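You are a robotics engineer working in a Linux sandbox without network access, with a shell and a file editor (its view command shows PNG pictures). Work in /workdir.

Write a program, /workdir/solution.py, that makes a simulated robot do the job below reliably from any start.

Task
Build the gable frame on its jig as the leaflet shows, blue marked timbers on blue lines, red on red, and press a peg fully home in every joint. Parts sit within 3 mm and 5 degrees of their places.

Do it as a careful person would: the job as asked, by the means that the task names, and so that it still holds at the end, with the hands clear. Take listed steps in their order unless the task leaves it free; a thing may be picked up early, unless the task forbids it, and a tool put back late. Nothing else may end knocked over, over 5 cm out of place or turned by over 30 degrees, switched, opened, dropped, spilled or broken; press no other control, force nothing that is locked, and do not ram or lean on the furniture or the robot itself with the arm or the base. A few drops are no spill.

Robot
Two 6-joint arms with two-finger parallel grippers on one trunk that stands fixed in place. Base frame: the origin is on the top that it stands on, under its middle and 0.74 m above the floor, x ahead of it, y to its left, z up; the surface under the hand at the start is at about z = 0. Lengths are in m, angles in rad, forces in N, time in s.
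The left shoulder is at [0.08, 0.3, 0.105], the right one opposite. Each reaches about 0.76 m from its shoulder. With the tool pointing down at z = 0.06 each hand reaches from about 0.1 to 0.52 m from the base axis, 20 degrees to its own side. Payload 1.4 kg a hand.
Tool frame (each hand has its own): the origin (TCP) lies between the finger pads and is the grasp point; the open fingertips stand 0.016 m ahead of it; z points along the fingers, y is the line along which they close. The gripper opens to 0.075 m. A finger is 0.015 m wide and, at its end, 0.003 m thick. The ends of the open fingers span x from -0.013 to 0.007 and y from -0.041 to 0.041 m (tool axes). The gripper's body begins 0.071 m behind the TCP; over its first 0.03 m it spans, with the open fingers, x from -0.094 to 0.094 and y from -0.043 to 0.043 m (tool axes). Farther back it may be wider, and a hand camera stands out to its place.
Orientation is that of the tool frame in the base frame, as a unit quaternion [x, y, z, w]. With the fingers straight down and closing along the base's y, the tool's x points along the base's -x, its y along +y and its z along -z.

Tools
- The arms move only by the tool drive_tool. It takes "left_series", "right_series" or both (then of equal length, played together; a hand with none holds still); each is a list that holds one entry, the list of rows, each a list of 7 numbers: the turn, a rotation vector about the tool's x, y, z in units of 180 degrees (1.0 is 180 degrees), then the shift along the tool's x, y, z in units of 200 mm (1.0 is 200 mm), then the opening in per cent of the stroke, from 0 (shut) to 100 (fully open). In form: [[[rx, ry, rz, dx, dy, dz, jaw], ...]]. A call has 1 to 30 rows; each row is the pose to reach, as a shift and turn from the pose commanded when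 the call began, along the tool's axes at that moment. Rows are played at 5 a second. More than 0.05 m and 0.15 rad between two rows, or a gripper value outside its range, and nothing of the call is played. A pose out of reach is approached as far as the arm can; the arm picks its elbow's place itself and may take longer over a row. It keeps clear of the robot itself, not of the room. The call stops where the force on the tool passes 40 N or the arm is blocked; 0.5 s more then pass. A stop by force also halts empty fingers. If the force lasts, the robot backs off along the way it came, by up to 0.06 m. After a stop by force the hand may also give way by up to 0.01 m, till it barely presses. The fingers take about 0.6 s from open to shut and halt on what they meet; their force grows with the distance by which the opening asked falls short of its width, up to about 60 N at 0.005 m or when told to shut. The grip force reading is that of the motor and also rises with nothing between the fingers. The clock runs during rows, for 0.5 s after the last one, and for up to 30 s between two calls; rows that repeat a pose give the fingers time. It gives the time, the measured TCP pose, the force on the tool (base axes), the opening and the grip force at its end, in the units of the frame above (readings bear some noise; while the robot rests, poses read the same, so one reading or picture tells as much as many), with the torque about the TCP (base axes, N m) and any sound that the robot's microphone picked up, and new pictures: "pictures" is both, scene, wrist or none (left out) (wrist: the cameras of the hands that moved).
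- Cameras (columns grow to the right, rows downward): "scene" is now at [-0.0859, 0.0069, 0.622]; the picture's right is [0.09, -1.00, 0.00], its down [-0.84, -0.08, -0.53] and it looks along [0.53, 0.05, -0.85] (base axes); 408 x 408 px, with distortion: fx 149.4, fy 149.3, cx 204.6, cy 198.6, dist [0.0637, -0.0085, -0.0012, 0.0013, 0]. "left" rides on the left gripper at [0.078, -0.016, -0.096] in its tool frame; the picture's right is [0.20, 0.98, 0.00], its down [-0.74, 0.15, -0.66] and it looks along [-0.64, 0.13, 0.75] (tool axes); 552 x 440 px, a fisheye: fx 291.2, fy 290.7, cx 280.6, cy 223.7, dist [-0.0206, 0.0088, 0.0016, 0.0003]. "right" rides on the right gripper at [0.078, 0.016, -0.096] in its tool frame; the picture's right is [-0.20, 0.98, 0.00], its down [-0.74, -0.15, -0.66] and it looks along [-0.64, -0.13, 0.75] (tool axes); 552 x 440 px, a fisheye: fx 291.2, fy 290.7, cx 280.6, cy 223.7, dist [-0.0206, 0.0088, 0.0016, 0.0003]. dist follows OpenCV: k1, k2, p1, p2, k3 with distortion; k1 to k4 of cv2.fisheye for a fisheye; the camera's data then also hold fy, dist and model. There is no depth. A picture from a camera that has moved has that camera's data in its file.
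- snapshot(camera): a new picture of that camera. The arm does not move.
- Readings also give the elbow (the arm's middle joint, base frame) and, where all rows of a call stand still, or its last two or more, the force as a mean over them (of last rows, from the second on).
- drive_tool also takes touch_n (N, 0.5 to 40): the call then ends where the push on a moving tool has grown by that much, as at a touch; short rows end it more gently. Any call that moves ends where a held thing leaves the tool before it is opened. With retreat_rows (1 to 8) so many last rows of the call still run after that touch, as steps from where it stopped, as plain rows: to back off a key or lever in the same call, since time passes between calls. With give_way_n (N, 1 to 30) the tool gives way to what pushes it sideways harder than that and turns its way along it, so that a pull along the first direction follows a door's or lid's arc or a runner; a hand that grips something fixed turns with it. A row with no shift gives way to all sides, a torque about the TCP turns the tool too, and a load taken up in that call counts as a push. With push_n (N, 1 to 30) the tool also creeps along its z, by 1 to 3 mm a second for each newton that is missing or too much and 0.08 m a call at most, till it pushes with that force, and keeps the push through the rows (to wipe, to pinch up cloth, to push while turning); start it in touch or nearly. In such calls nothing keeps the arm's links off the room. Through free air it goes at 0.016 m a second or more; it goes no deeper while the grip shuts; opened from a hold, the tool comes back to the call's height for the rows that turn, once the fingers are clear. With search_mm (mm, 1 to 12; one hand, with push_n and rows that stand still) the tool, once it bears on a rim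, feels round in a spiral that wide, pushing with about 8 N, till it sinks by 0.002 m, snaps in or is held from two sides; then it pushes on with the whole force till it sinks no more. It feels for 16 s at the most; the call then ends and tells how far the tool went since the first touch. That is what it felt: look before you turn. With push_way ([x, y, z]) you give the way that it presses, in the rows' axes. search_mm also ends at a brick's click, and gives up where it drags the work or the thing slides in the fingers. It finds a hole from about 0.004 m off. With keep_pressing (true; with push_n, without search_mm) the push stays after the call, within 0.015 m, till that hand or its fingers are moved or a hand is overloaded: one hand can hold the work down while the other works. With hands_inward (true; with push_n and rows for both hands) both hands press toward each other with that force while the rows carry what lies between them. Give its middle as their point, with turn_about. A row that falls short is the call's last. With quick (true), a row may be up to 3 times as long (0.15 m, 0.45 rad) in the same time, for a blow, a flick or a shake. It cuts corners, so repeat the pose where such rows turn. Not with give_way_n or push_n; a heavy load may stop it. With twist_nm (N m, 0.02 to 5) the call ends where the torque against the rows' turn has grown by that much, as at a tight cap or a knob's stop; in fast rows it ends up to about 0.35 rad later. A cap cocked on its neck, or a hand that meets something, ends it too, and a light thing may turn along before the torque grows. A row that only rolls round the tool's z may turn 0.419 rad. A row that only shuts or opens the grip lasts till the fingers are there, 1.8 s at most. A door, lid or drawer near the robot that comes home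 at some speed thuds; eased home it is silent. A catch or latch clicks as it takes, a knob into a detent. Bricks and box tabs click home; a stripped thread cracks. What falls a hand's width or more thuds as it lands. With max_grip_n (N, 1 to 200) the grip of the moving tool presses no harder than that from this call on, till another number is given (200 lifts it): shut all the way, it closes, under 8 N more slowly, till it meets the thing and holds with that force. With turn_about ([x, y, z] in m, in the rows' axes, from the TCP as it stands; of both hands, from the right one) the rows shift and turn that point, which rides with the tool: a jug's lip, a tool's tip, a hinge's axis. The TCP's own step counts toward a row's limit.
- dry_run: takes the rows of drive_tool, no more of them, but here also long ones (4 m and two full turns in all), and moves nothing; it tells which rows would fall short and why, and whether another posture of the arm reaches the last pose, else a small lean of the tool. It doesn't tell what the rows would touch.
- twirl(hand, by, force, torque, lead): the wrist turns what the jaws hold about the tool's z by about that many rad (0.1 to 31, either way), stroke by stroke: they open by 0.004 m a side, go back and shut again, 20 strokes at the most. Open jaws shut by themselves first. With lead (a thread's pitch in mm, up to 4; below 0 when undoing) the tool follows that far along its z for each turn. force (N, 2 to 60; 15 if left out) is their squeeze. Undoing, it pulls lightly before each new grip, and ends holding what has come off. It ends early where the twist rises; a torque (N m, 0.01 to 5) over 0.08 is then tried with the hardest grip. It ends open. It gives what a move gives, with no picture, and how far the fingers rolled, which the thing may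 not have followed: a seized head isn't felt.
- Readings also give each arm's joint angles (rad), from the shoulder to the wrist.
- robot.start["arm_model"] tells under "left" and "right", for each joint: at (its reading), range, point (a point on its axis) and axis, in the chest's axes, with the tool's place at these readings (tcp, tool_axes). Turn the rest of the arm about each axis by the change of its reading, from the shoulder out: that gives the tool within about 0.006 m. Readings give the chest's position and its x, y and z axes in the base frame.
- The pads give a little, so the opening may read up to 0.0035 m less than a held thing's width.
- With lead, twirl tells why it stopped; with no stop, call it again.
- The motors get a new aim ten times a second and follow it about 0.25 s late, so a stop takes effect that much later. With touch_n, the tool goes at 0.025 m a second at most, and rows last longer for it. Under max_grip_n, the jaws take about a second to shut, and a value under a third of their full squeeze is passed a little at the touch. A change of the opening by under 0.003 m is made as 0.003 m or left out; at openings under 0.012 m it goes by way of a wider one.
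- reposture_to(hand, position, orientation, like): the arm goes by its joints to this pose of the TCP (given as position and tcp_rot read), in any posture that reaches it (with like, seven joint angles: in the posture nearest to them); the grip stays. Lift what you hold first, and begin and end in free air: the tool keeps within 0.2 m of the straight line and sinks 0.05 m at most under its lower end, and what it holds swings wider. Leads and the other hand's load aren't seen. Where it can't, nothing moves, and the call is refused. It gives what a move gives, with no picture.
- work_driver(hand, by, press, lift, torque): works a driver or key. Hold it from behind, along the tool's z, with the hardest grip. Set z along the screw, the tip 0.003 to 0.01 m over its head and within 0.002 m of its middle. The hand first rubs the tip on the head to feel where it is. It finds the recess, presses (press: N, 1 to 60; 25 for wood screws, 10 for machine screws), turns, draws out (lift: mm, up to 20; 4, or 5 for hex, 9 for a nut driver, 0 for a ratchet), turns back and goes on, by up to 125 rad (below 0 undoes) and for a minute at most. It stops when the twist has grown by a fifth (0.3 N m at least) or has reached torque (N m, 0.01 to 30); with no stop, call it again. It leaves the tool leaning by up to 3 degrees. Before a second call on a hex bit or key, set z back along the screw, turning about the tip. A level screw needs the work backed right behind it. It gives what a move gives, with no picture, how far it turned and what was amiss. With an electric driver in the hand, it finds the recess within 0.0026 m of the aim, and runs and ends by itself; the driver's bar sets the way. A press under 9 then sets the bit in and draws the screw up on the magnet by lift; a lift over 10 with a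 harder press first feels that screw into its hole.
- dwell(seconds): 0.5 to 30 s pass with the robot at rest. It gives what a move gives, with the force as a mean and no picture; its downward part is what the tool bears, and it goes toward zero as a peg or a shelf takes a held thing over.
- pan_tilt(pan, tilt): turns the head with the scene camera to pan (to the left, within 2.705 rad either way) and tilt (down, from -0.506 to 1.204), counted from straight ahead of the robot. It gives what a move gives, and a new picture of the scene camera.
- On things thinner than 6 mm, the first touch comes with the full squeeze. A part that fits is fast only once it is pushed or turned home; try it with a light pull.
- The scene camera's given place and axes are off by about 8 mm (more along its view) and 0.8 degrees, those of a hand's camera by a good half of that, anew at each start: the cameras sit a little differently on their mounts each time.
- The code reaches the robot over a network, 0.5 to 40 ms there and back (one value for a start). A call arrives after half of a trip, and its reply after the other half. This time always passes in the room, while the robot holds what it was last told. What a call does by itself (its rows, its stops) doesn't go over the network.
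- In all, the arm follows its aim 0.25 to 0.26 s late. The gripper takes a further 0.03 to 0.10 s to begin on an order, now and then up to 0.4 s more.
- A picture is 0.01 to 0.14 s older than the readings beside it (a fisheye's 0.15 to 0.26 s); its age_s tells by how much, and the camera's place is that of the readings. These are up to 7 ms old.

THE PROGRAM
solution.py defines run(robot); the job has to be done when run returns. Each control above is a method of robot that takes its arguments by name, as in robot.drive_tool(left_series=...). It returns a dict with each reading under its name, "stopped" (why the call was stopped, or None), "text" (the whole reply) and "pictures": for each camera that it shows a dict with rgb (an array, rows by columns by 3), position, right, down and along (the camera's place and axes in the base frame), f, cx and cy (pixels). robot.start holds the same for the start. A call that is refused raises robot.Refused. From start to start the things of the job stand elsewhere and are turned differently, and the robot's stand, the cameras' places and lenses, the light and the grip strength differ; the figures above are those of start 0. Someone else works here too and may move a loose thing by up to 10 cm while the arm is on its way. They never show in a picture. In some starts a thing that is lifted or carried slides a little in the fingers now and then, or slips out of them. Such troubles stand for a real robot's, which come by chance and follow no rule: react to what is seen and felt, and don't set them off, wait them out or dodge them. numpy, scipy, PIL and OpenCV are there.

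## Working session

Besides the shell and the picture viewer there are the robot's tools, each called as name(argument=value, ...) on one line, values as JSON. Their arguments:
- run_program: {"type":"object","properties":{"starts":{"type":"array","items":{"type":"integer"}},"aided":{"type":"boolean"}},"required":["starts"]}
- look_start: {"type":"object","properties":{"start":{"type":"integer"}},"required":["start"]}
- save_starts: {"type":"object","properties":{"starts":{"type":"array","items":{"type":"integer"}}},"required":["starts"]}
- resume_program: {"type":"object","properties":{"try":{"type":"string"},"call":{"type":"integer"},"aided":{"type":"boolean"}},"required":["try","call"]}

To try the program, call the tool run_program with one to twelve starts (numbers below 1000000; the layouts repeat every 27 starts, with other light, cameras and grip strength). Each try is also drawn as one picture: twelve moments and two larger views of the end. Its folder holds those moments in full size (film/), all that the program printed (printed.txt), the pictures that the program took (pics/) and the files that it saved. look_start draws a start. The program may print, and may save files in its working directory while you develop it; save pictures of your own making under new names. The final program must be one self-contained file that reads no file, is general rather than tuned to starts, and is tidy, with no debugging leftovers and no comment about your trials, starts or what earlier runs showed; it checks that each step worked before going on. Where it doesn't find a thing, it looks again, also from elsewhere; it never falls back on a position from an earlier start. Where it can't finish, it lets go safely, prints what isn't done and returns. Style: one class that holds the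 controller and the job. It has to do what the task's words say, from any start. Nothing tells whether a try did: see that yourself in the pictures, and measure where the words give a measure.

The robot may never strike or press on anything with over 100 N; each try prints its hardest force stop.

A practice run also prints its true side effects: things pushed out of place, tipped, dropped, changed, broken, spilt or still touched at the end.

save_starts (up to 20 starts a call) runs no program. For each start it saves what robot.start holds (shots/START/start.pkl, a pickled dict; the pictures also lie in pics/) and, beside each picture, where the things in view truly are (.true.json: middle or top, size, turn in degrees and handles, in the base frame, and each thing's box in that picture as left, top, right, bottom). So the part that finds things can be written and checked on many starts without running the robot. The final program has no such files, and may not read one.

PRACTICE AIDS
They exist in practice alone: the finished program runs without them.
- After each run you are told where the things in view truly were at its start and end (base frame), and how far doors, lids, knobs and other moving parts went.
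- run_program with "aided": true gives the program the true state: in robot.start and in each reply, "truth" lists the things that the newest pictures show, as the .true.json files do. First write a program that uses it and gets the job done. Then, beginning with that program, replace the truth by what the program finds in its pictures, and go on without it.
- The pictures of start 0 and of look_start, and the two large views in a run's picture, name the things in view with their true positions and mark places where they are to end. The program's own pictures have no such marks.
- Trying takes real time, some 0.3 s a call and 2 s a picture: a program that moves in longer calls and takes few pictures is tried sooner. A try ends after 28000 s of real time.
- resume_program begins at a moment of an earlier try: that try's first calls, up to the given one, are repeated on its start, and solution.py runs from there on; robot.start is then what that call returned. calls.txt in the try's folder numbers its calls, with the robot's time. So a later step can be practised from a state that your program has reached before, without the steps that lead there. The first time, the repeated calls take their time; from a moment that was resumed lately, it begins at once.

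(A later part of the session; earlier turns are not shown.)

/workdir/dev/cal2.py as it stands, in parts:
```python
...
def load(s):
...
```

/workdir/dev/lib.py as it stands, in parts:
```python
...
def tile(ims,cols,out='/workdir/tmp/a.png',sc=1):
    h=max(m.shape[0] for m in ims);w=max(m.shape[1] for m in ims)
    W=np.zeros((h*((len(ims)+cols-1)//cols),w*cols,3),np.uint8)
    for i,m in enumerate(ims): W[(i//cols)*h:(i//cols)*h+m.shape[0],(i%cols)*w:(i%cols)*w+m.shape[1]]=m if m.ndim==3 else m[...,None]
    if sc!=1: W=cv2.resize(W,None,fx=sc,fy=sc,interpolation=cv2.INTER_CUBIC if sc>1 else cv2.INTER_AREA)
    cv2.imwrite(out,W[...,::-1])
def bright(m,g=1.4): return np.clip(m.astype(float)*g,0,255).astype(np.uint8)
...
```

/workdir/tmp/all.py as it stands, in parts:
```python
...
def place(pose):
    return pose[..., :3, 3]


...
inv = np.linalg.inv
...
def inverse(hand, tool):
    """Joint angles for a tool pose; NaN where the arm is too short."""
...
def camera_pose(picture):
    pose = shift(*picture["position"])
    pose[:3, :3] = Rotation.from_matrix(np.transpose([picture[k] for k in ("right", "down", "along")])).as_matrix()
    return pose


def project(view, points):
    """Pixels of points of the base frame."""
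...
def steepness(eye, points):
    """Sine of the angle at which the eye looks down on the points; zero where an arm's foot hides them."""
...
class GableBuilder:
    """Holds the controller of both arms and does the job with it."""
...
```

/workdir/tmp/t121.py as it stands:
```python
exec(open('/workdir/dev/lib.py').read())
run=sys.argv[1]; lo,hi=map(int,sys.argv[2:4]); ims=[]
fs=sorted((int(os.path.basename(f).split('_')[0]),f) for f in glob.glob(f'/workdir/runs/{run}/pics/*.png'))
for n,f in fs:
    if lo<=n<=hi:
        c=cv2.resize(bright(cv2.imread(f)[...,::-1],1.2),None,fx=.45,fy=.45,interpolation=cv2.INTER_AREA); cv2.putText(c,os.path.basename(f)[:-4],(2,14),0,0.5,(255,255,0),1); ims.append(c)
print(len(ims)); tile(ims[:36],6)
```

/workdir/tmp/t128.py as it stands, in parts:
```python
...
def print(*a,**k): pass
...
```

View /workdir/runs/054_start84/pics/000_scene.png

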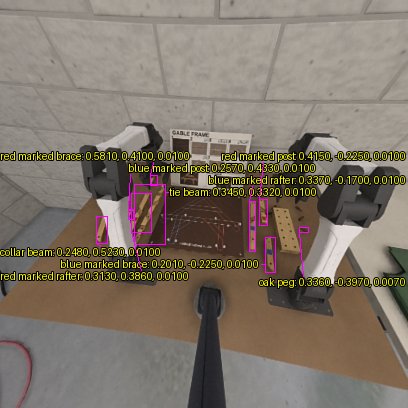

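```bash
cd /workdir; python3 tmp/t121.py 053_start84 556 745; cp tmp/a.png tmp/b.png; cat dev/lib.py; ls shots/3 shots/3/*; python3 - <<'E'
import json,glob
for f in glob.glob('/workdir/shots/3/**/*scene*.true.json',recursive=True):
    d=json.load(open(f))
    for t in (d if isinstance(d,list) else d.get('things',d)):
        print(str(t)[:200])
E
```

```text
45
import pickle, sys, json, glob, os, time
open('/workdir/tmp/all.py','w').write(''.join(open(f).read() for f in sorted(glob.glob('/workdir/src/*.py'))));exec(compile(open('/workdir/tmp/all.py').read(),'/workdir/tmp/all.py','exec'))
np.set_printoptions(precision=3,suppress=True,linewidth=170)
def oldpics(run,tag=None):
    L=pickle.load(open(f'/workdir/runs/{run}/log.pkl','rb'));out=[];last=None
    for t,res,c in L:
        if 'clock' in res: last=res
        if res.get('pictures') and (tag is None or t==tag):
            for cam,p in res['pictures'].items(): p['cam']=cam;p['res']=last;p['cmd']=c;p['tag']=t;out.append(p)
    return out
def tile(ims,cols,out='/workdir/tmp/a.png',sc=1):
    h=max(m.shape[0] for m in ims);w=max(m.shape[1] for m in ims)
    W=np.zeros((h*((len(ims)+cols-1)//cols),w*cols,3),np.uint8)
    for i,m in enumerate(ims): W[(i//cols)*h:(i//cols)*h+m.shape[0],(i%cols)*w:(i%cols)*w+m.shape[1]]=m if m.ndim==3 else m[...,None]
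    if sc!=1: W=cv2.resize(W,None,fx=sc,fy=sc,interpolation=cv2.INTER_CUBIC if sc>1 else cv2.INTER_AREA)
    cv2.imwrite(out,W[...,::-1])
def bright(m,g=1.4): return np.clip(m.astype(float)*g,0,255).astype(np.uint8)
def overlay(view,sets,sc=2,g=1.3):
    im=cv2.resize(bright(view.picture['rgb'],g),None,fx=sc,fy=sc,interpolation=cv2.INTER_CUBIC)
    for P,col in sets:
        for u in project(view,P[:,:3]):
            if abs(u).max()<2000: cv2.circle(im,tuple(np.round(((u+.5)*sc-.5)*16).astype(int).tolist()),14,col,-1,cv2.LINE_AA,4)
    return im
def truth(s):
    seen={}
    for c in ['scene','left','right']:
        for t in json.load(open(f'/workdir/shots/{s}/pics/000_{c}.true.json'))['things']:
            seen[(t['name'],tuple(t['centre']))]=t
    return list(seen.values())
def readpose(res,h):
    T=shift(*res[h+'_position']);T[:3,:3]=Rotation.from_quat(res[h+'_tcp_rot']).as_matrix();return T
def offline(run):
    s=int(run.split('start')[1]); st=pickle.load(open(f'/workdir/shots/{s}/start.pkl','rb'))
    return GableBuilder(SimpleNamespace(start=st))
def oldview(g,p):
    h=p['cam'];arm=g.left if h=='left' else g.right
    arm.q=inverse(h,readpose(p['res'],h));T=shift(*p['cmd'][h][0]);T[:3,:3]=p['cmd'][h][1];arm.aim=inverse(h,T);arm.width=p['res'][h+'_grip_width']
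    return g.make_view(arm,p)
def tname(n): return n.replace(' marked','')
GR={}
def state(run,name):
    g=GableBuilder.__new__(GableBuilder);g.__dict__.update(pickle.load(open(f'/workdir/runs/{run}/{name}','rb')))
    for n,t in g.timbers.items():
        for k,x in timber_model(n).__dict__.items():
            if k not in('pose','seated','last_seen','rolled_about') or k not in t.__dict__: t.__dict__[k]=x
    g.__dict__.setdefault('leaflet',shift(0.22,-0.01,-BOARD_TOP));g.__dict__.setdefault('leaflet_margin',0.025);g.__dict__.setdefault('block',block_model());g.__dict__.setdefault('failed_grips',[]);g.__dict__.setdefault('pegs',[]);g.__dict__.setdefault('stirred',None);g.lines=jig_lines(list(g.timbers.values()))
    return g
def views(run,g,who=None,lo=0,hi=9999):
    out=[]
    for f in sorted(glob.glob(f'/workdir/runs/{run}/v/*.pkl')):
        if not lo<=int(f[-8:-4])<=hi: continue
        d=pickle.load(open(f,'rb'))
        if who and who not in d['who']: continue
        d['picture']['rgb']=cv2.imdecode(d.pop('png'),1);v=SimpleNamespace(**d);v.keys=None;v.arm=g.left if v.hand=='left' else g.right
        v.free=g.free_pixels(v,g.view_tool(v),v.width);v.oak=oak_map(v.picture['rgb'],np.percentile(v.arm.board_tints,60,0)) if getattr(v.arm,'board_tints',None) else None;out.append(v)
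    return out
shots/3/start.pkl

shots/3:
pics
start.pkl

shots/3/pics:
000_left.json
000_left.png
000_left.true.json
000_right.json
000_right.png
000_right.true.json
000_scene.json
000_scene.png
000_scene.true.json
{'name': 'tie beam', 'centre': [0.345, 0.332, 0.01], 'size': [0.37, 0.022, 0.02], 'yaw': -4.0, 'tilt': 0, 'foot_top_z': [0.0, 0.02], 'box': [139, 153, 168, 216]}
{'name': 'collar beam', 'centre': [0.248, 0.523, 0.01], 'size': [0.209, 0.022, 0.02], 'yaw': 18.0, 'tilt': 0, 'foot_top_z': [0.0, 0.02], 'box': [100, 184, 110, 214]}
{'name': 'blue marked post', 'centre': [0.257, 0.433, 0.01], 'size': [0.146, 0.022, 0.02], 'yaw': -2.0, 'tilt': 0, 'foot_top_z': [0.0, 0.02], 'box': [131, 181, 136, 190]}
{'name': 'blue marked brace', 'centre': [0.201, -0.225, 0.01], 'size': [0.145, 0.022, 0.02], 'yaw': -4.0, 'tilt': 0, 'foot_top_z': [0.0, 0.02], 'box': [275, 211, 283, 245]}
{'name': 'blue marked rafter', 'centre': [0.337, -0.17, 0.01], 'size': [0.27, 0.022, 0.02], 'yaw': -5.0, 'tilt': 0, 'foot_top_z': [0.0, 0.02], 'box': [257, 174, 268, 226]}
{'name': 'red marked post', 'centre': [0.415, -0.225, 0.01], 'size': [0.146, 0.022, 0.02], 'yaw': 0.0, 'tilt': 0, 'foot_top_z': [0.0, 0.02], 'box': [271, 171, 279, 199]}
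{'name': 'red marked brace', 'centre': [0.581, 0.41, 0.01], 'size': [0.145, 0.022, 0.02], 'yaw': 0.0, 'tilt': 0, 'foot_top_z': [0.0, 0.02], 'box': [152, 143, 158, 154]}
{'name': 'red marked rafter', 'centre': [0.313, 0.386, 0.01], 'size': [0.27, 0.022, 0.02], 'yaw': 2.0, 'tilt': 0, 'foot_top_z': [0.0, 0.02], 'box': [134, 164, 152, 203]}
{'name': 'oak peg', 'centre': [0.336, -0.397, 0.007], 'size': [0.013, 0.013, 0.035], 'yaw': 64.0, 'tilt': 90, 'foot_top_z': [0.0, 0.013], 'box': [314, 202, 324, 207]}
{'name': 'oak peg', 'centre': [0.522, -0.224, 0.007], 'size': [0.013, 0.013, 0.035], 'yaw': -114.0, 'tilt': 90, 'foot_top_z': [0.0, 0.013]}
{'name': 'oak peg', 'centre': [0.456, -0.409, 0.007], 'size': [0.013, 0.013, 0.035], 'yaw': -143.0, 'tilt': 90, 'foot_top_z': [0.0, 0.013], 'box': [312, 178, 320, 185]}
{'name': 'oak peg', 'centre': [0.544, -0.174, 0.007], 'size': [0.013, 0.013, 0.035], 'yaw': -171.0, 'tilt': 90, 'foot_top_z': [0.0, 0.013]}
{'name': 'oak peg', 'centre': [0.405, -0.256, 0.006], 'size': [0.013, 0.013, 0.035], 'yaw': 30.0, 'tilt': 90, 'foot_top_z': [-0.002, 0.015]}
{'name': 'oak peg', 'centre': [0.533, -0.053, 0.006], 'size': [0.013, 0.013, 0.035], 'yaw': -20.0, 'tilt': 90, 'foot_top_z': [-0.002, 0.015]}
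{'name': 'oak peg', 'centre': [0.237, -0.426, 0.007], 'size': [0.013, 0.013, 0.035], 'yaw': -132.0, 'tilt': 90, 'foot_top_z': [0.0, 0.013]}
{'name': 'oak peg', 'centre': [0.449, -0.287, 0.007], 'size': [0.013, 0.013, 0.035], 'yaw': 134.0, 'tilt': 90, 'foot_top_z': [0.0, 0.013]}
```

View /workdir/tmp/b.png

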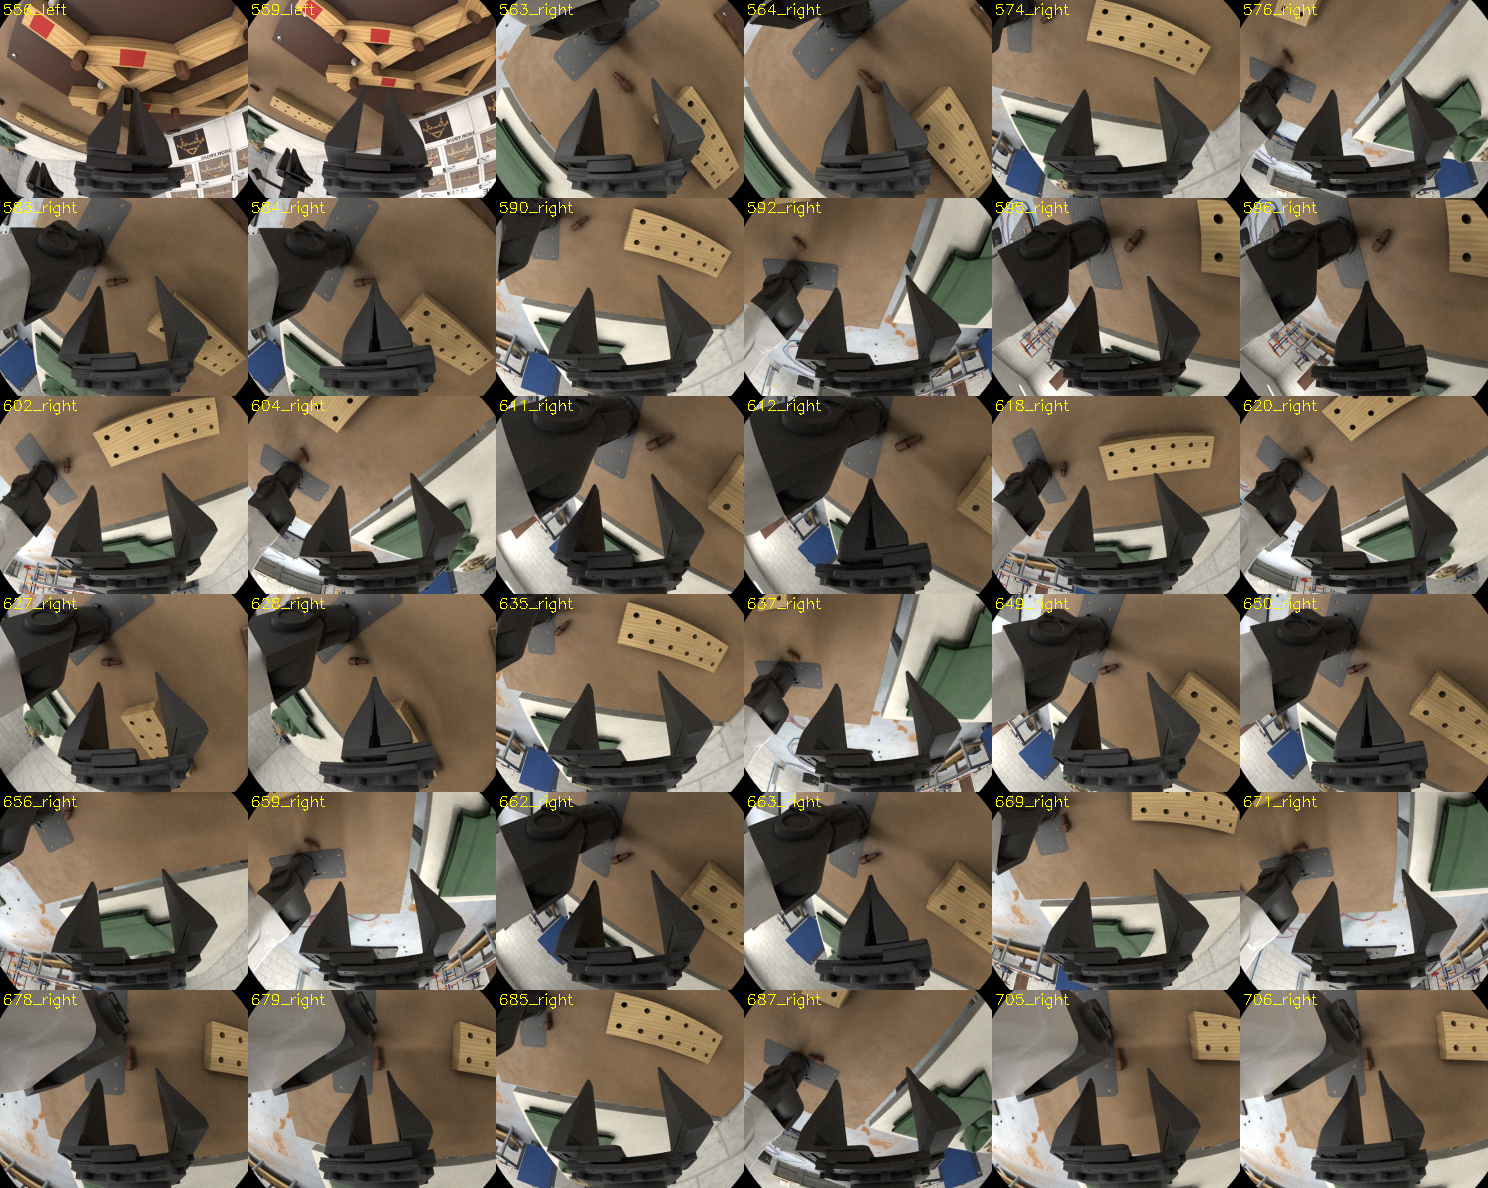

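```bash
cd /workdir; python3 - <<'E'
exec(open('/workdir/dev/lib.py').read())
fs=sorted((int(os.path.basename(f).split('_')[0]),f) for f in glob.glob('/workdir/runs/053_start84/pics/*.json'))
print(json.load(open(fs[-1][1])))
st=pickle.load(open('/workdir/shots/3/start.pkl','rb'))
g=GableBuilder(SimpleNamespace(start=st))
for n,f in fs:
    if n<545: continue
    d=json.load(open(f)); h='left' if 'left' in f else 'right'; arm=g.left if h=='left' else g.right
    T=camera_pose(d)@inv(arm.mount)
    print(n,h,place(T),T[:3,2],inverse(h,T))
E
```

```text
{'position': [0.2449, -0.4191, 0.2304], 'right': [0.3384, -0.941, 0.0114], 'down': [-0.7205, -0.2513, 0.6464], 'along': [-0.6053, -0.2269, -0.7629], 'f': 291.2, 'cx': 280.6, 'cy': 223.7, 'fy': 290.7, 'dist': [-0.0206, 0.0088, 0.0016, 0.0003], 'model': 'fisheye', 'age_s': 0.157}
545 right [ 0.237 -0.017  0.101] [-0.351  0.507 -0.787] [0.59  0.176 1.981 0.997 0.664 1.639]
549 left [ 0.315 -0.023  0.093] [ 0.187 -0.21  -0.96 ] [-0.911  0.449  1.391  1.017  0.02   0.005]
550 left [ 0.314 -0.024  0.075] [ 0.188 -0.202 -0.961] [-0.916  0.458  1.447  0.959  0.026 -0.009]
551 left [ 0.314 -0.026  0.08 ] [ 0.188 -0.21  -0.959] [-0.917  0.456  1.431  0.97   0.022 -0.002]
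554 left [ 0.314 -0.026  0.059] [ 0.182 -0.204 -0.962] [-0.916  0.474  1.487  0.904  0.02  -0.003]
556 left [ 0.315 -0.025  0.052] [ 0.177 -0.197 -0.964] [-0.913  0.487  1.495  0.892  0.02  -0.002]
559 left [ 0.316 -0.024  0.1  ] [ 0.177 -0.194 -0.965] [-0.91   0.474  1.322  1.081  0.021  0.001]
563 right [ 0.163 -0.348  0.065] [-0.464  0.338 -0.819] [-0.543  0.187  2.155  1.409  0.049  0.09 ]
564 right [ 0.163 -0.35   0.037] [-0.462  0.332 -0.822] [-0.545  0.247  2.21   1.289  0.044  0.077]
574 right [ 0.28  -0.36   0.132] [ 0.023 -0.006 -1.   ] [-0.399 -0.074  1.865  1.327  0.003  0.739]
576 right [ 0.217 -0.469  0.132] [ 0.008 -0.016 -1.   ] [-1.012 -0.172  1.955  1.34  -0.002  1.469]
583 right [ 0.162 -0.288  0.071] [-0.378  0.118 -0.918] [-0.223 -0.128  2.299  1.377  0.032  0.705]
584 right [ 0.162 -0.289  0.072] [-0.374  0.123 -0.919] [-0.23  -0.132  2.299  1.377  0.034  0.703]
590 right [ 0.221 -0.356  0.131] [ 0.028 -0.01  -1.   ] [-0.506 -0.297  2.049  1.36   0.005  0.703]
592 right [ 0.138 -0.468  0.133] [ 0.011 -0.019 -1.   ] [-1.379 -0.35   2.083  1.388  0.007  1.422]
595 right [ 0.144 -0.359  0.066] [-0.507  0.131 -0.852] [-0.656 -0.045  2.26   1.44  -0.207  1.103]
596 right [ 0.144 -0.359  0.066] [-0.506  0.132 -0.852] [-0.658 -0.045  2.26   1.441 -0.207  1.104]
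602 right [ 0.258 -0.332  0.133] [ 0.03  -0.005 -1.   ] [-0.383 -0.297  2.044  1.364  0.006  1.439]
604 right [ 0.234 -0.423  0.131] [ 0.01  -0.008 -1.   ] [-0.823 -0.234  2.009  1.354  0.002  1.448]
611 right [ 0.128 -0.352  0.065] [-0.534 -0.126 -0.836] [-0.404 -0.121  2.338  1.411 -0.331  0.923]
612 right [ 0.127 -0.351  0.065] [-0.539 -0.123 -0.833] [-0.403 -0.12   2.343  1.412 -0.331  0.927]
618 right [ 0.253 -0.294  0.133] [ 0.022  0.002 -1.   ] [-0.201 -0.317  2.061  1.376  0.007  1.422]
620 right [ 0.228 -0.383  0.133] [ 0.019 -0.013 -1.   ] [-0.693 -0.339  2.075  1.383  0.002  1.418]
627 right [ 0.161 -0.256  0.066] [-0.342 -0.316 -0.885] [ 0.361 -0.048  2.245  1.398 -0.176  0.929]
628 right [ 0.163 -0.256  0.065] [-0.338 -0.321 -0.885] [ 0.365 -0.043  2.243  1.395 -0.181  0.926]
635 right [ 0.233 -0.357  0.132] [ 0.024 -0.006 -1.   ] [-0.484 -0.249  2.012  1.354  0.005  0.716]
637 right [ 0.145 -0.509  0.132] [ 0.011 -0.015 -1.   ] [-1.387 -0.193  1.975  1.343  0.009  1.46 ]
649 right [ 0.158 -0.312  0.07 ] [-0.464 -0.01  -0.886] [-0.252 -0.082  2.273  1.417 -0.126  0.879]
650 right [ 0.159 -0.312  0.07 ] [-0.461 -0.017 -0.887] [-0.247 -0.085  2.272  1.417 -0.13   0.886]
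656 right [ 0.19  -0.442  0.131] [ 0.018 -0.015 -1.   ] [-0.989 -0.207  1.983  1.344  0.007  0.722]
659 right [ 0.1   -0.473  0.133] [ 0.007 -0.018 -1.   ] [-1.6   -0.374  2.098  1.399  0.008  1.409]
662 right [ 0.151 -0.324  0.067] [-0.492 -0.135 -0.86 ] [-0.22  -0.09   2.293  1.423 -0.241  0.994]
663 right [ 0.151 -0.325  0.067] [-0.493 -0.134 -0.86 ] [-0.221 -0.09   2.293  1.423 -0.241  0.994]
669 right [ 0.198 -0.396  0.132] [ 0.019 -0.014 -1.   ] [-0.782 -0.299  2.047  1.37   0.004  0.7  ]
671 right [ 0.091 -0.486  0.132] [ 0.007 -0.019 -1.   ] [-1.648 -0.334  2.074  1.383  0.008  1.422]
678 right [ 0.111 -0.368  0.072] [-0.16   0.416 -0.895] [-1.134 -0.092  2.31   1.384  0.031  0.296]
679 right [ 0.111 -0.368  0.072] [-0.16   0.415 -0.896] [-1.134 -0.092  2.309  1.384  0.031  0.291]
685 right [ 0.252 -0.363  0.134] [ 0.029  0.002 -1.   ] [-0.471 -0.171  1.945  1.343  0.015  0.719]
687 right [ 0.187 -0.432  0.131] [ 0.011 -0.003 -1.   ] [-1.053 -0.343  2.083  1.393  0.008  1.415]
705 right [ 0.111 -0.369  0.076] [-0.088  0.438 -0.895] [-1.226 -0.104  2.305  1.398  0.065  0.326]
706 right [ 0.111 -0.369  0.076] [-0.088  0.438 -0.895] [-1.226 -0.104  2.306  1.398  0.065  0.326]
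711 right [ 0.217 -0.392  0.133] [ 0.026 -0.014 -1.   ] [-0.698 -0.255  2.012  1.356  0.006  0.719]
713 right [ 0.146 -0.463  0.131] [ 0.003 -0.017 -1.   ] [-1.321 -0.348  2.085  1.387 -0.001  1.413]
725 right [ 0.112 -0.367  0.072] [-0.167  0.404 -0.899] [-1.119 -0.1    2.312  1.381  0.026  0.305]
726 right [ 0.112 -0.367  0.072] [-0.166  0.404 -0.899] [-1.12  -0.1    2.312  1.381  0.027  0.303]
732 right [ 0.269 -0.369  0.135] [ 0.031 -0.001 -1.   ] [-0.462 -0.11   1.886  1.337  0.013  0.734]
734 right [ 0.185 -0.481  0.132] [ 0.006 -0.005 -1.   ] [-1.17  -0.206  1.983  1.357  0.003  1.463]
736 right [ 0.11  -0.353  0.07 ] [-0.376  0.184 -0.908] [-0.757 -0.184  2.362  1.379 -0.125  0.399]
741 right [ 0.237 -0.377  0.134] [ 0.026 -0.003 -1.   ] [-0.571 -0.208  1.973  1.353  0.012  0.716]
743 right [ 0.172 -0.447  0.133] [ 0.017 -0.006 -1.   ] [-1.172 -0.342  2.078  1.393  0.014  1.419]
```

```bash
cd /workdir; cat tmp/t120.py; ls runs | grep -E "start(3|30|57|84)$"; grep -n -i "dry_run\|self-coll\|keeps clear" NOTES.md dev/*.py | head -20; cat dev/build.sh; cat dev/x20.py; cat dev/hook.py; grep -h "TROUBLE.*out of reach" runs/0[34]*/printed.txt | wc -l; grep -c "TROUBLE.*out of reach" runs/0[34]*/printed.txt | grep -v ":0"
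```

```text
exec(open('/workdir/dev/lib.py').read())
run=sys.argv[1]; P=np.array([[float(x) for x in sys.argv[2].split(',')]]); lo,hi,step=map(int,sys.argv[3:6])
out=[]
for f in glob.glob(f'/workdir/runs/{run}/pics/*.json'):
    n,cam=os.path.basename(f)[:-5].split('_')[:2]
    if cam=='scene' or not lo<=int(n)<=hi: continue
    p=json.load(open(f)); v=SimpleNamespace(picture=p,pose=camera_pose(p)); u=project(v,P)[0]
    if 50<u[0]<500 and 50<u[1]<330 and norm(P[0]-place(v.pose))<0.33: out.append((int(n),cam,f,u))
ims=[]
print(len(out))
for n,cam,f,u in sorted(out)[::step][:40]:
    im=cv2.imread(f[:-5]+'.png')[...,::-1]; x,y=u.round().astype(int); c=cv2.resize(bright(im[y-50:y+50,x-50:x+50]),None,fx=1.6,fy=1.6)
    cv2.putText(c,f'{n}{cam[0]}',(2,14),0,0.5,(255,255,0),1); ims.append(c)
tile(ims,8)
005_start3
008_start3
014_start3
033_start3
034_start3
035_start3
036_start3
043_start30
047_start57
053_start84
054_start84
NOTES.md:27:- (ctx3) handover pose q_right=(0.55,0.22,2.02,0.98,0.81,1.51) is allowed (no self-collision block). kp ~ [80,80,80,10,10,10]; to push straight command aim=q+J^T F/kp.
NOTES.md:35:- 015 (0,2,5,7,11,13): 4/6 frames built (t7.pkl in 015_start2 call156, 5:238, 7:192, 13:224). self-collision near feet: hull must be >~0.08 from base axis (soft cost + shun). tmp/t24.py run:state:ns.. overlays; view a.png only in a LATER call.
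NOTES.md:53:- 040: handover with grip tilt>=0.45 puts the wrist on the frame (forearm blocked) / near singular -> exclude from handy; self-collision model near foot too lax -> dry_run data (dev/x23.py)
dev/x23.py:22:        try: text=robot.dry_run(**{h+'_series':[series.tolist()]})['text']
dev/x5.py:18:        try: txt=robot.dry_run(right_series=[rows.tolist()])['text']
#!/bin/bash
# build.sh [experiment file]: without an argument, the clean solution (debug lines = single-quoted prints and dumps are dropped)
cd /workdir; if [ -z "$1" ]; then cat src/*.py | grep -vE "^\s*(print\('|dump\()" > solution.py; else cat src/*.py dev/hook.py $1 > solution.py; fi
python3 -c "import ast;ast.parse(open('solution.py').read())" && wc -l solution.py
def run(robot):
    g=hooked(robot)
    try: g.build()
    except Exception: print('CRASH',traceback.format_exc()[-900:])
    realprint(''.join(l[:110].strip()+'\n' for l in LOG if 'TROUBLE' in l or '~' in l or 'Stopped' in l)[-1200:]+''.join(l for l in LOG if 'CRASH' in l),sum(t.seated for t in g.timbers.values()),len(g.seated_pegs()),g.robot.n)


# ======== DEV HOOK ========
import pickle, time, os, traceback
np.set_printoptions(precision=3,suppress=True,linewidth=200)
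class Tap:
    def __init__(s,r): s.r=r; s.start=r.start; s.Refused=r.Refused; s.n=0; s.calls=[]
    def __getattr__(s,k):
        f=getattr(s.r,k)
        def call(**a):
            res=f(**a); s.n+=1
            if res.get('stopped') or 'out of reach' in res['text'] or 'short' in res['text']: print('   !',s.n,k,res.get('stopped'),[l[:200] for l in res['text'].split('\n') if 'reach' in l or 'short' in l])
            for l in res['text'].split('\n'):
                if 'sound' in l.lower() or 'microphone' in l.lower(): print('   ~',s.n,l[:150])
            return res
        return call
def dump(g,name):
    st={k:v for k,v in g.__dict__.items() if k not in('robot','reply')}
    pickle.dump(st,open(name,'wb'))
def hooked(robot,state=None):
    os.makedirs('v',exist_ok=True); cv2.setNumThreads(0)
    if state:
        s=int(os.getcwd().split('start')[1].split('_')[0]); state=state.format(s)
        g=GableBuilder(SimpleNamespace(start=pickle.load(open(f'/workdir/shots/{s}/start.pkl','rb'))))
        st=pickle.load(open('/workdir/runs/'+state,'rb'))
        for new,old in zip(g.arms,st['arms']):
            for k,x in new.__dict__.items(): old.__dict__.setdefault(k,x)
        fresh=g.timbers
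        for n,t in st['timbers'].items():
            for k,x in fresh[n].__dict__.items():
                if k not in('pose','seated','last_seen','rolled_about') or k not in t.__dict__: t.__dict__[k]=x
        for p in st['pegs']: p.__dict__.setdefault('joint',None); p.__dict__.setdefault('presses',0)
        st.pop('lines'); st.pop('grips',0); g.__dict__.update(st); g.robot=Tap(robot); g.reply=robot.start
    else: g=GableBuilder(Tap(robot))
    mk=g.make_view
    def make_view(arm,picture):
        v=mk(arm,picture); g.last_view=None
        d=dict(hand=arm.hand,pose=v.pose.copy(),cov=v.cov,q=arm.q,aim=arm.aim,width=arm.width,n=g.robot.n,who=[f.name for f in traceback.extract_stack()[-7:-1]],
               picture={k:x for k,x in picture.items() if k!='rgb'},png=cv2.imencode('.png',picture['rgb'])[1],held=getattr(arm.held,'name',None),grip=arm.grip,truth=g.reply.get('truth'))
        pickle.dump(d,open(f'v/{g.robot.n:04d}.pkl','wb')); return v
    g.__class__.make_view0=g.__class__.make_view
    object.__setattr__(g,'make_view',make_view)
    return g
_dump=dump
def dump(g,name):
    st={k:v for k,v in g.__dict__.items() if k not in('robot','reply','make_view','grips')}
    pickle.dump(st,open(name,'wb')); print('saved',name,'at call',g.robot.n,'clock',g.reply['clock'],'cpu',round(time.process_time()))
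import builtins, io
LOG=[]; realprint=builtins.print
def print(*a,**k):
    b=io.StringIO(); realprint(*a,file=b,**k); LOG.append(b.getvalue()); open('log.txt','a').write(b.getvalue())
34
runs/036_start2/printed.txt:1
runs/040_start1/printed.txt:20
runs/040_start12/printed.txt:1
runs/042_start1/printed.txt:1
runs/044_start29/printed.txt:3
runs/047_start56/printed.txt:8
```

```bash
cd /workdir; python3 - <<'E'
exec(open('/workdir/dev/lib.py').read())
fs=sorted((int(os.path.basename(f).split('_')[0]),f) for f in glob.glob('/workdir/runs/053_start84/pics/*right.json'))
ims=[]
P=np.array([[0.17,-0.35,0.006]])
for n,f in fs:
    if n>564: break
    d=json.load(open(f)); 
    d['rgb']=cv2.imread(f[:-4]+'png')[...,::-1]
    v=SimpleNamespace(picture=d,pose=camera_pose(d))
    u=project(v,P)[0]
    if 40<u[0]<510 and 20<u[1]<330 and steepness(place(v.pose),P)[0]>0.45:
        c=cv2.getRectSubPix(bright(d['rgb'],1.3),(180,180),tuple(map(float,u)));cv2.putText(c,str(n),(2,14),0,0.5,(255,255,0),1);ims.append(c)
print(len(ims));tile(ims[:48],8)
E
```

```text
12
```

View /workdir/tmp/a.png

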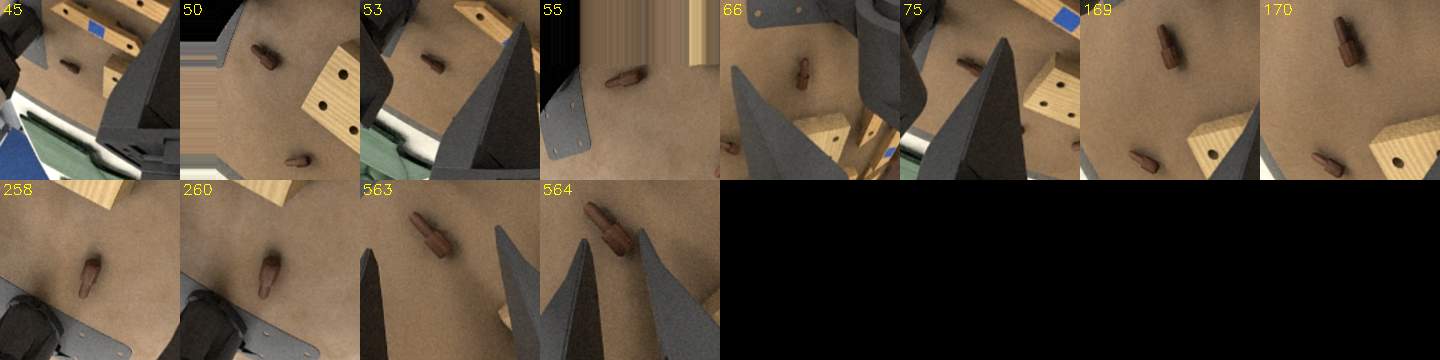

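```bash
cd /workdir; cat dev/x23.py; grep -E "^peg|TROUBLE" runs/047_start57/log.txt | cut -c1-170; echo; grep -E "^peg|TROUBLE|   !" runs/047_start56/log.txt | cut -c1-250 | tail -42; grep -l "dry" runs/*/solution.py; 
```

```text
def run(robot):
    g=GableBuilder(robot); rng=np.random.default_rng(int(os.getcwd().split('start')[1].split('_')[0])); out=[]
    for arm in g.arms: g.resync(arm)
    t0=time.time()
    while len(out)<500 and time.time()-t0<900:
        arm=g.right if rng.random()<0.8 else g.left; h=arm.hand
        az=rng.uniform(-2.0,2.0); z=rng.choice([0.018,0.018,0.036,0.07,0.1]); op=rng.choice([0,0.02,0.06])
        T=upright(h,arm_base(h)*(1,1,0)+(0.2*np.cos(az),0.2*np.sin(az),z),rng.uniform(-0.9,0.3),rng.uniform(-2.1,2.1),rng.normal()*0.25)
        way=-np.array([np.cos(az),np.sin(az),0])
        Ts=shift(*np.outer(np.arange(-0.04,0.18,0.004),way).T)@T
        hull=g.hull(arm,op); gaps=body_gap(apply(Ts,hull)); qs=inverse(h,Ts)
        k=np.argmax(gaps<0.05)
        if gaps[k]>=0.05 or k==0: continue
        qs=qs[k:k+20]; ok=slack(qs)>0.02
        n=len(qs) if ok.all() else np.argmin(ok)
        if n<6: continue
        qs=qs[:n]
        lead=np.linspace(arm.aim,qs[0],10)[1:-1]+np.sin(np.linspace(0,np.pi,10))[1:-1,None]*[0,0.1,-0.25,0,0,0]
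        if slack(lead).min()<0.01: continue
        rows=np.r_[lead,qs]; steps=inv(forward(h,arm.aim))@forward(h,rows)
        series=np.c_[Rotation.from_matrix(steps[:,:3,:3]).as_rotvec()/np.pi,place(steps)/0.2,np.full(len(rows),100*op/STROKE)]
        try: text=robot.dry_run(**{h+'_series':[series.tolist()]})['text']
        except robot.Refused as e: text='REFUSED '+str(e)
        out.append((h,rows,op,text))
    pickle.dump(out,open('dry.pkl','wb')); realprint(len(out),time.time()-t0)
peg 234 0.7 right 0.008 True [ 330.349 -400.491    6.5  ] [-1.  0.  0.] None
peg 262 0.7 right 0.008 True [ 392.079 -406.965    6.5  ] [-0.989  0.     0.149] None
peg 290 1.1 right 0.008 True [ 451.484 -410.66     6.5  ] [ 0.955  0.    -0.296] None
peg 318 -17.7 right 0.013 True [383.644  -1.219  33.614] [0.257 0.    0.966] None
peg 321 1.2 right 0.008 True [ 517.47  -226.317    6.5  ] [ 0.955  0.    -0.296] None
peg 354 1.8 right 0.008 True [ 556.932 -292.341    6.5  ] [-0.955  0.    -0.296] None
peg 389 0.8 right 0.008 True [ 399.701 -259.371    6.5  ] [-1.  0.  0.] None
peg 416 6.6 right 0.008 False [ 540.144 -177.154    6.5  ] [ 0.9    0.    -0.435] None
peg 429 0.8 right 0.008 True [ 433.453 -213.699    6.5  ] [-1.  0.  0.] None
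peg 463 7.6 right 0.013 False [ 443.452 -291.362    6.5  ] [0.989 0.    0.149] None
peg 476 0.9 right 0.008 True [ 463.436 -283.707    6.5  ] [-0.989  0.     0.149] None
peg 503 9.7 right 0.013 False [526.913 -58.155   6.5  ] [-0.887  0.019  0.462] None
peg 516 0.8 right 0.008 True [ 403.48  -108.692   18.5  ] [-0.989  0.     0.149] None
TROUBLE the jig is not where it was 538
peg 543 -17.9 right 0.013 True [311.686 -26.83   32.   ] [0.257 0.    0.966] None
peg 554 13.8 right 0.013 False [ 143.229 -346.543    6.5  ] [ 0.642 -0.6    0.477] None
TROUBLE the fingers missed the peg 563
peg 570 0.7 right 0.008 True [ 231.797 -416.257    6.5  ] [-1.  0.  0.] None
peg 597 11.6 right 0.013 False [ 139.117 -342.104    6.5  ] [ 0.799 -0.44   0.409] None
peg 611 0.7 right 0.008 True [ 253.453 -213.654    6.5  ] [-1.  0.  0.] None
TROUBLE a peg has moved 613
peg 620 0.7 right 0.008 True [ 251.562 -216.331    6.5  ] [-1.  0.  0.] None
peg 672 -17.5 left 0.013 True [464.85   78.505  39.132] [0.257 0.    0.966] None

   ! 176 drive_tool stopped in row 8 (left hand): the held thing left the tool; the commanded pose is now the measured one []
TROUBLE the left arm stopped short (stopped in row 8 (left hand): the held thing left the tool; the commanded pose is now the measured one) 176
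peg 232 0.7 right 0.008 True [ 234.654 -397.963    6.5  ] [-1.  0.  0.] None
peg 259 0.8 right 0.008 True [ 342.638 -460.693    6.5  ] [-1.  0.  0.] None
   ! 282 drive_tool None ["left hand out of reach, approached as far as the arm can: row 4 (row 4: the arm would meet the robot's body; short by 0.007 m and 0.035 rad)"]
peg 287 0.8 right 0.008 True [ 423.74  -368.206    6.5  ] [-0.989  0.     0.149] None
peg 315 1.0 right 0.008 True [ 357.087 -388.461    6.5  ] [ 0.955  0.    -0.296] None
peg 347 1.0 right 0.008 True [ 453.044 -148.48     6.5  ] [-0.989  0.     0.149] None
peg 374 1.1 right 0.008 True [ 502.605 -259.649    6.5  ] [-0.989  0.     0.149] None
peg 401 1.2 right 0.008 True [ 504.082 -365.873    6.5  ] [-0.989  0.    -0.149] None
peg 429 1.4 right 0.008 True [ 400.951 -264.251    6.5  ] [-0.955  0.    -0.296] None
peg 459 4.7 right 0.008 True [ 156.077 -386.15     6.5  ] [-0.989 -0.    -0.149] None
peg 488 10.7 left 0.013 False [ 82.067 -68.514   6.5  ] [0.897 0.325 0.3  ] None
peg 500 0.8 right 0.008 True [205.41  -68.296  18.5  ] [-0.989  0.     0.149] None
peg 529 50.4 right 0.013 False [  -7.302 -200.191    6.5  ] [ 0.732  0.625 -0.272] None
   ! 533 drive_tool None ["right hand out of reach, approached as far as the arm can: row 2 (row 2: the arm would meet the robot's body; short by 0.008 m and 0.017 rad)"]
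TROUBLE the right arm stopped short (out of reach) 533
peg 541 55.5 left 0.013 False [  -6.962 -199.568    6.5  ] [0.965 0.109 0.24 ] None
   ! 544 drive_tool None ["left hand out of reach, approached as far as the arm can: row 3 (row 3: the arm would meet the robot's body; short by 0.016 m and 0.052 rad)"]
TROUBLE the left arm stopped short (out of reach) 544
peg 547 51.8 right 0.013 False [  -6.962 -199.568    6.5  ] [ 0.651 -0.694  0.308] None
   ! 550 drive_tool None ["right hand out of reach, approached as far as the arm can: row 17 (row 17: the arm would meet the robot's body; short by 0.01 m and 0.07 rad)"]
TROUBLE the right arm stopped short (out of reach) 550
peg 553 56.4 right 0.013 False [  -6.962 -199.568    6.5  ] [ 0.933 -0.242  0.266] None
   ! 554 drive_tool None ["right hand out of reach, approached as far as the arm can: row 2 (row 2: the arm would meet the robot's body; short by 0.004 m and 0.087 rad)"]
TROUBLE the right arm stopped short (out of reach) 554
peg 557 51.4 right 0.013 False [  -6.962 -199.568    6.5  ] [-0.706 -0.69   0.163] None
   ! 560 drive_tool None ["right hand out of reach, approached as far as the arm can: row 4 (row 4: the arm would meet the robot's body; short by 0.003 m and 0.0 rad)"]
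   ! 562 drive_tool None ["right hand out of reach, approached as far as the arm can: row 3 (row 3: the arm would meet the robot's body; short by 0.006 m and 0.0 rad)"]
TROUBLE the right arm stopped short (out of reach) 562
peg 570 55.2 right 0.013 False [  -7.327 -199.716    6.5  ] [ 0.854  0.318 -0.411] None
   ! 573 drive_tool None ["right hand out of reach, approached as far as the arm can: row 1 (row 1: the arm would meet the robot's body; short by 0.005 m and 0.017 rad)"]
TROUBLE the right arm stopped short (out of reach) 573
peg 581 56.6 left 0.013 False [  -6.752 -199.675    6.5  ] [0.811 0.065 0.581] None
   ! 584 drive_tool None ["left hand out of reach, approached as far as the arm can: row 1 (row 1: the arm would meet the robot's body; short by 0.017 m and 0.052 rad)"]
TROUBLE the left arm stopped short (out of reach) 584
peg 588 56.6 right 0.013 False [  -6.752 -199.675    6.5  ] [ 0.935  0.354 -0.02 ] None
   ! 593 drive_tool None ["right hand out of reach, approached as far as the arm can: row 2 (row 2: the arm would meet the robot's body; short by 0.004 m and 0.0 rad)"]
TROUBLE the right arm stopped short (out of reach) 593
peg 602 56.9 left 0.013 False [  -7.098 -199.129    6.5  ] [-0.904 -0.058  0.424] None
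peg 615 0.8 right 0.008 True [ 177.071 -173.757    6.5  ] [-1.  0.  0.] None
runs/016_start0/solution.py
runs/041_start0/solution.py
runs/041_start1/solution.py
runs/041_start2/solution.py
```

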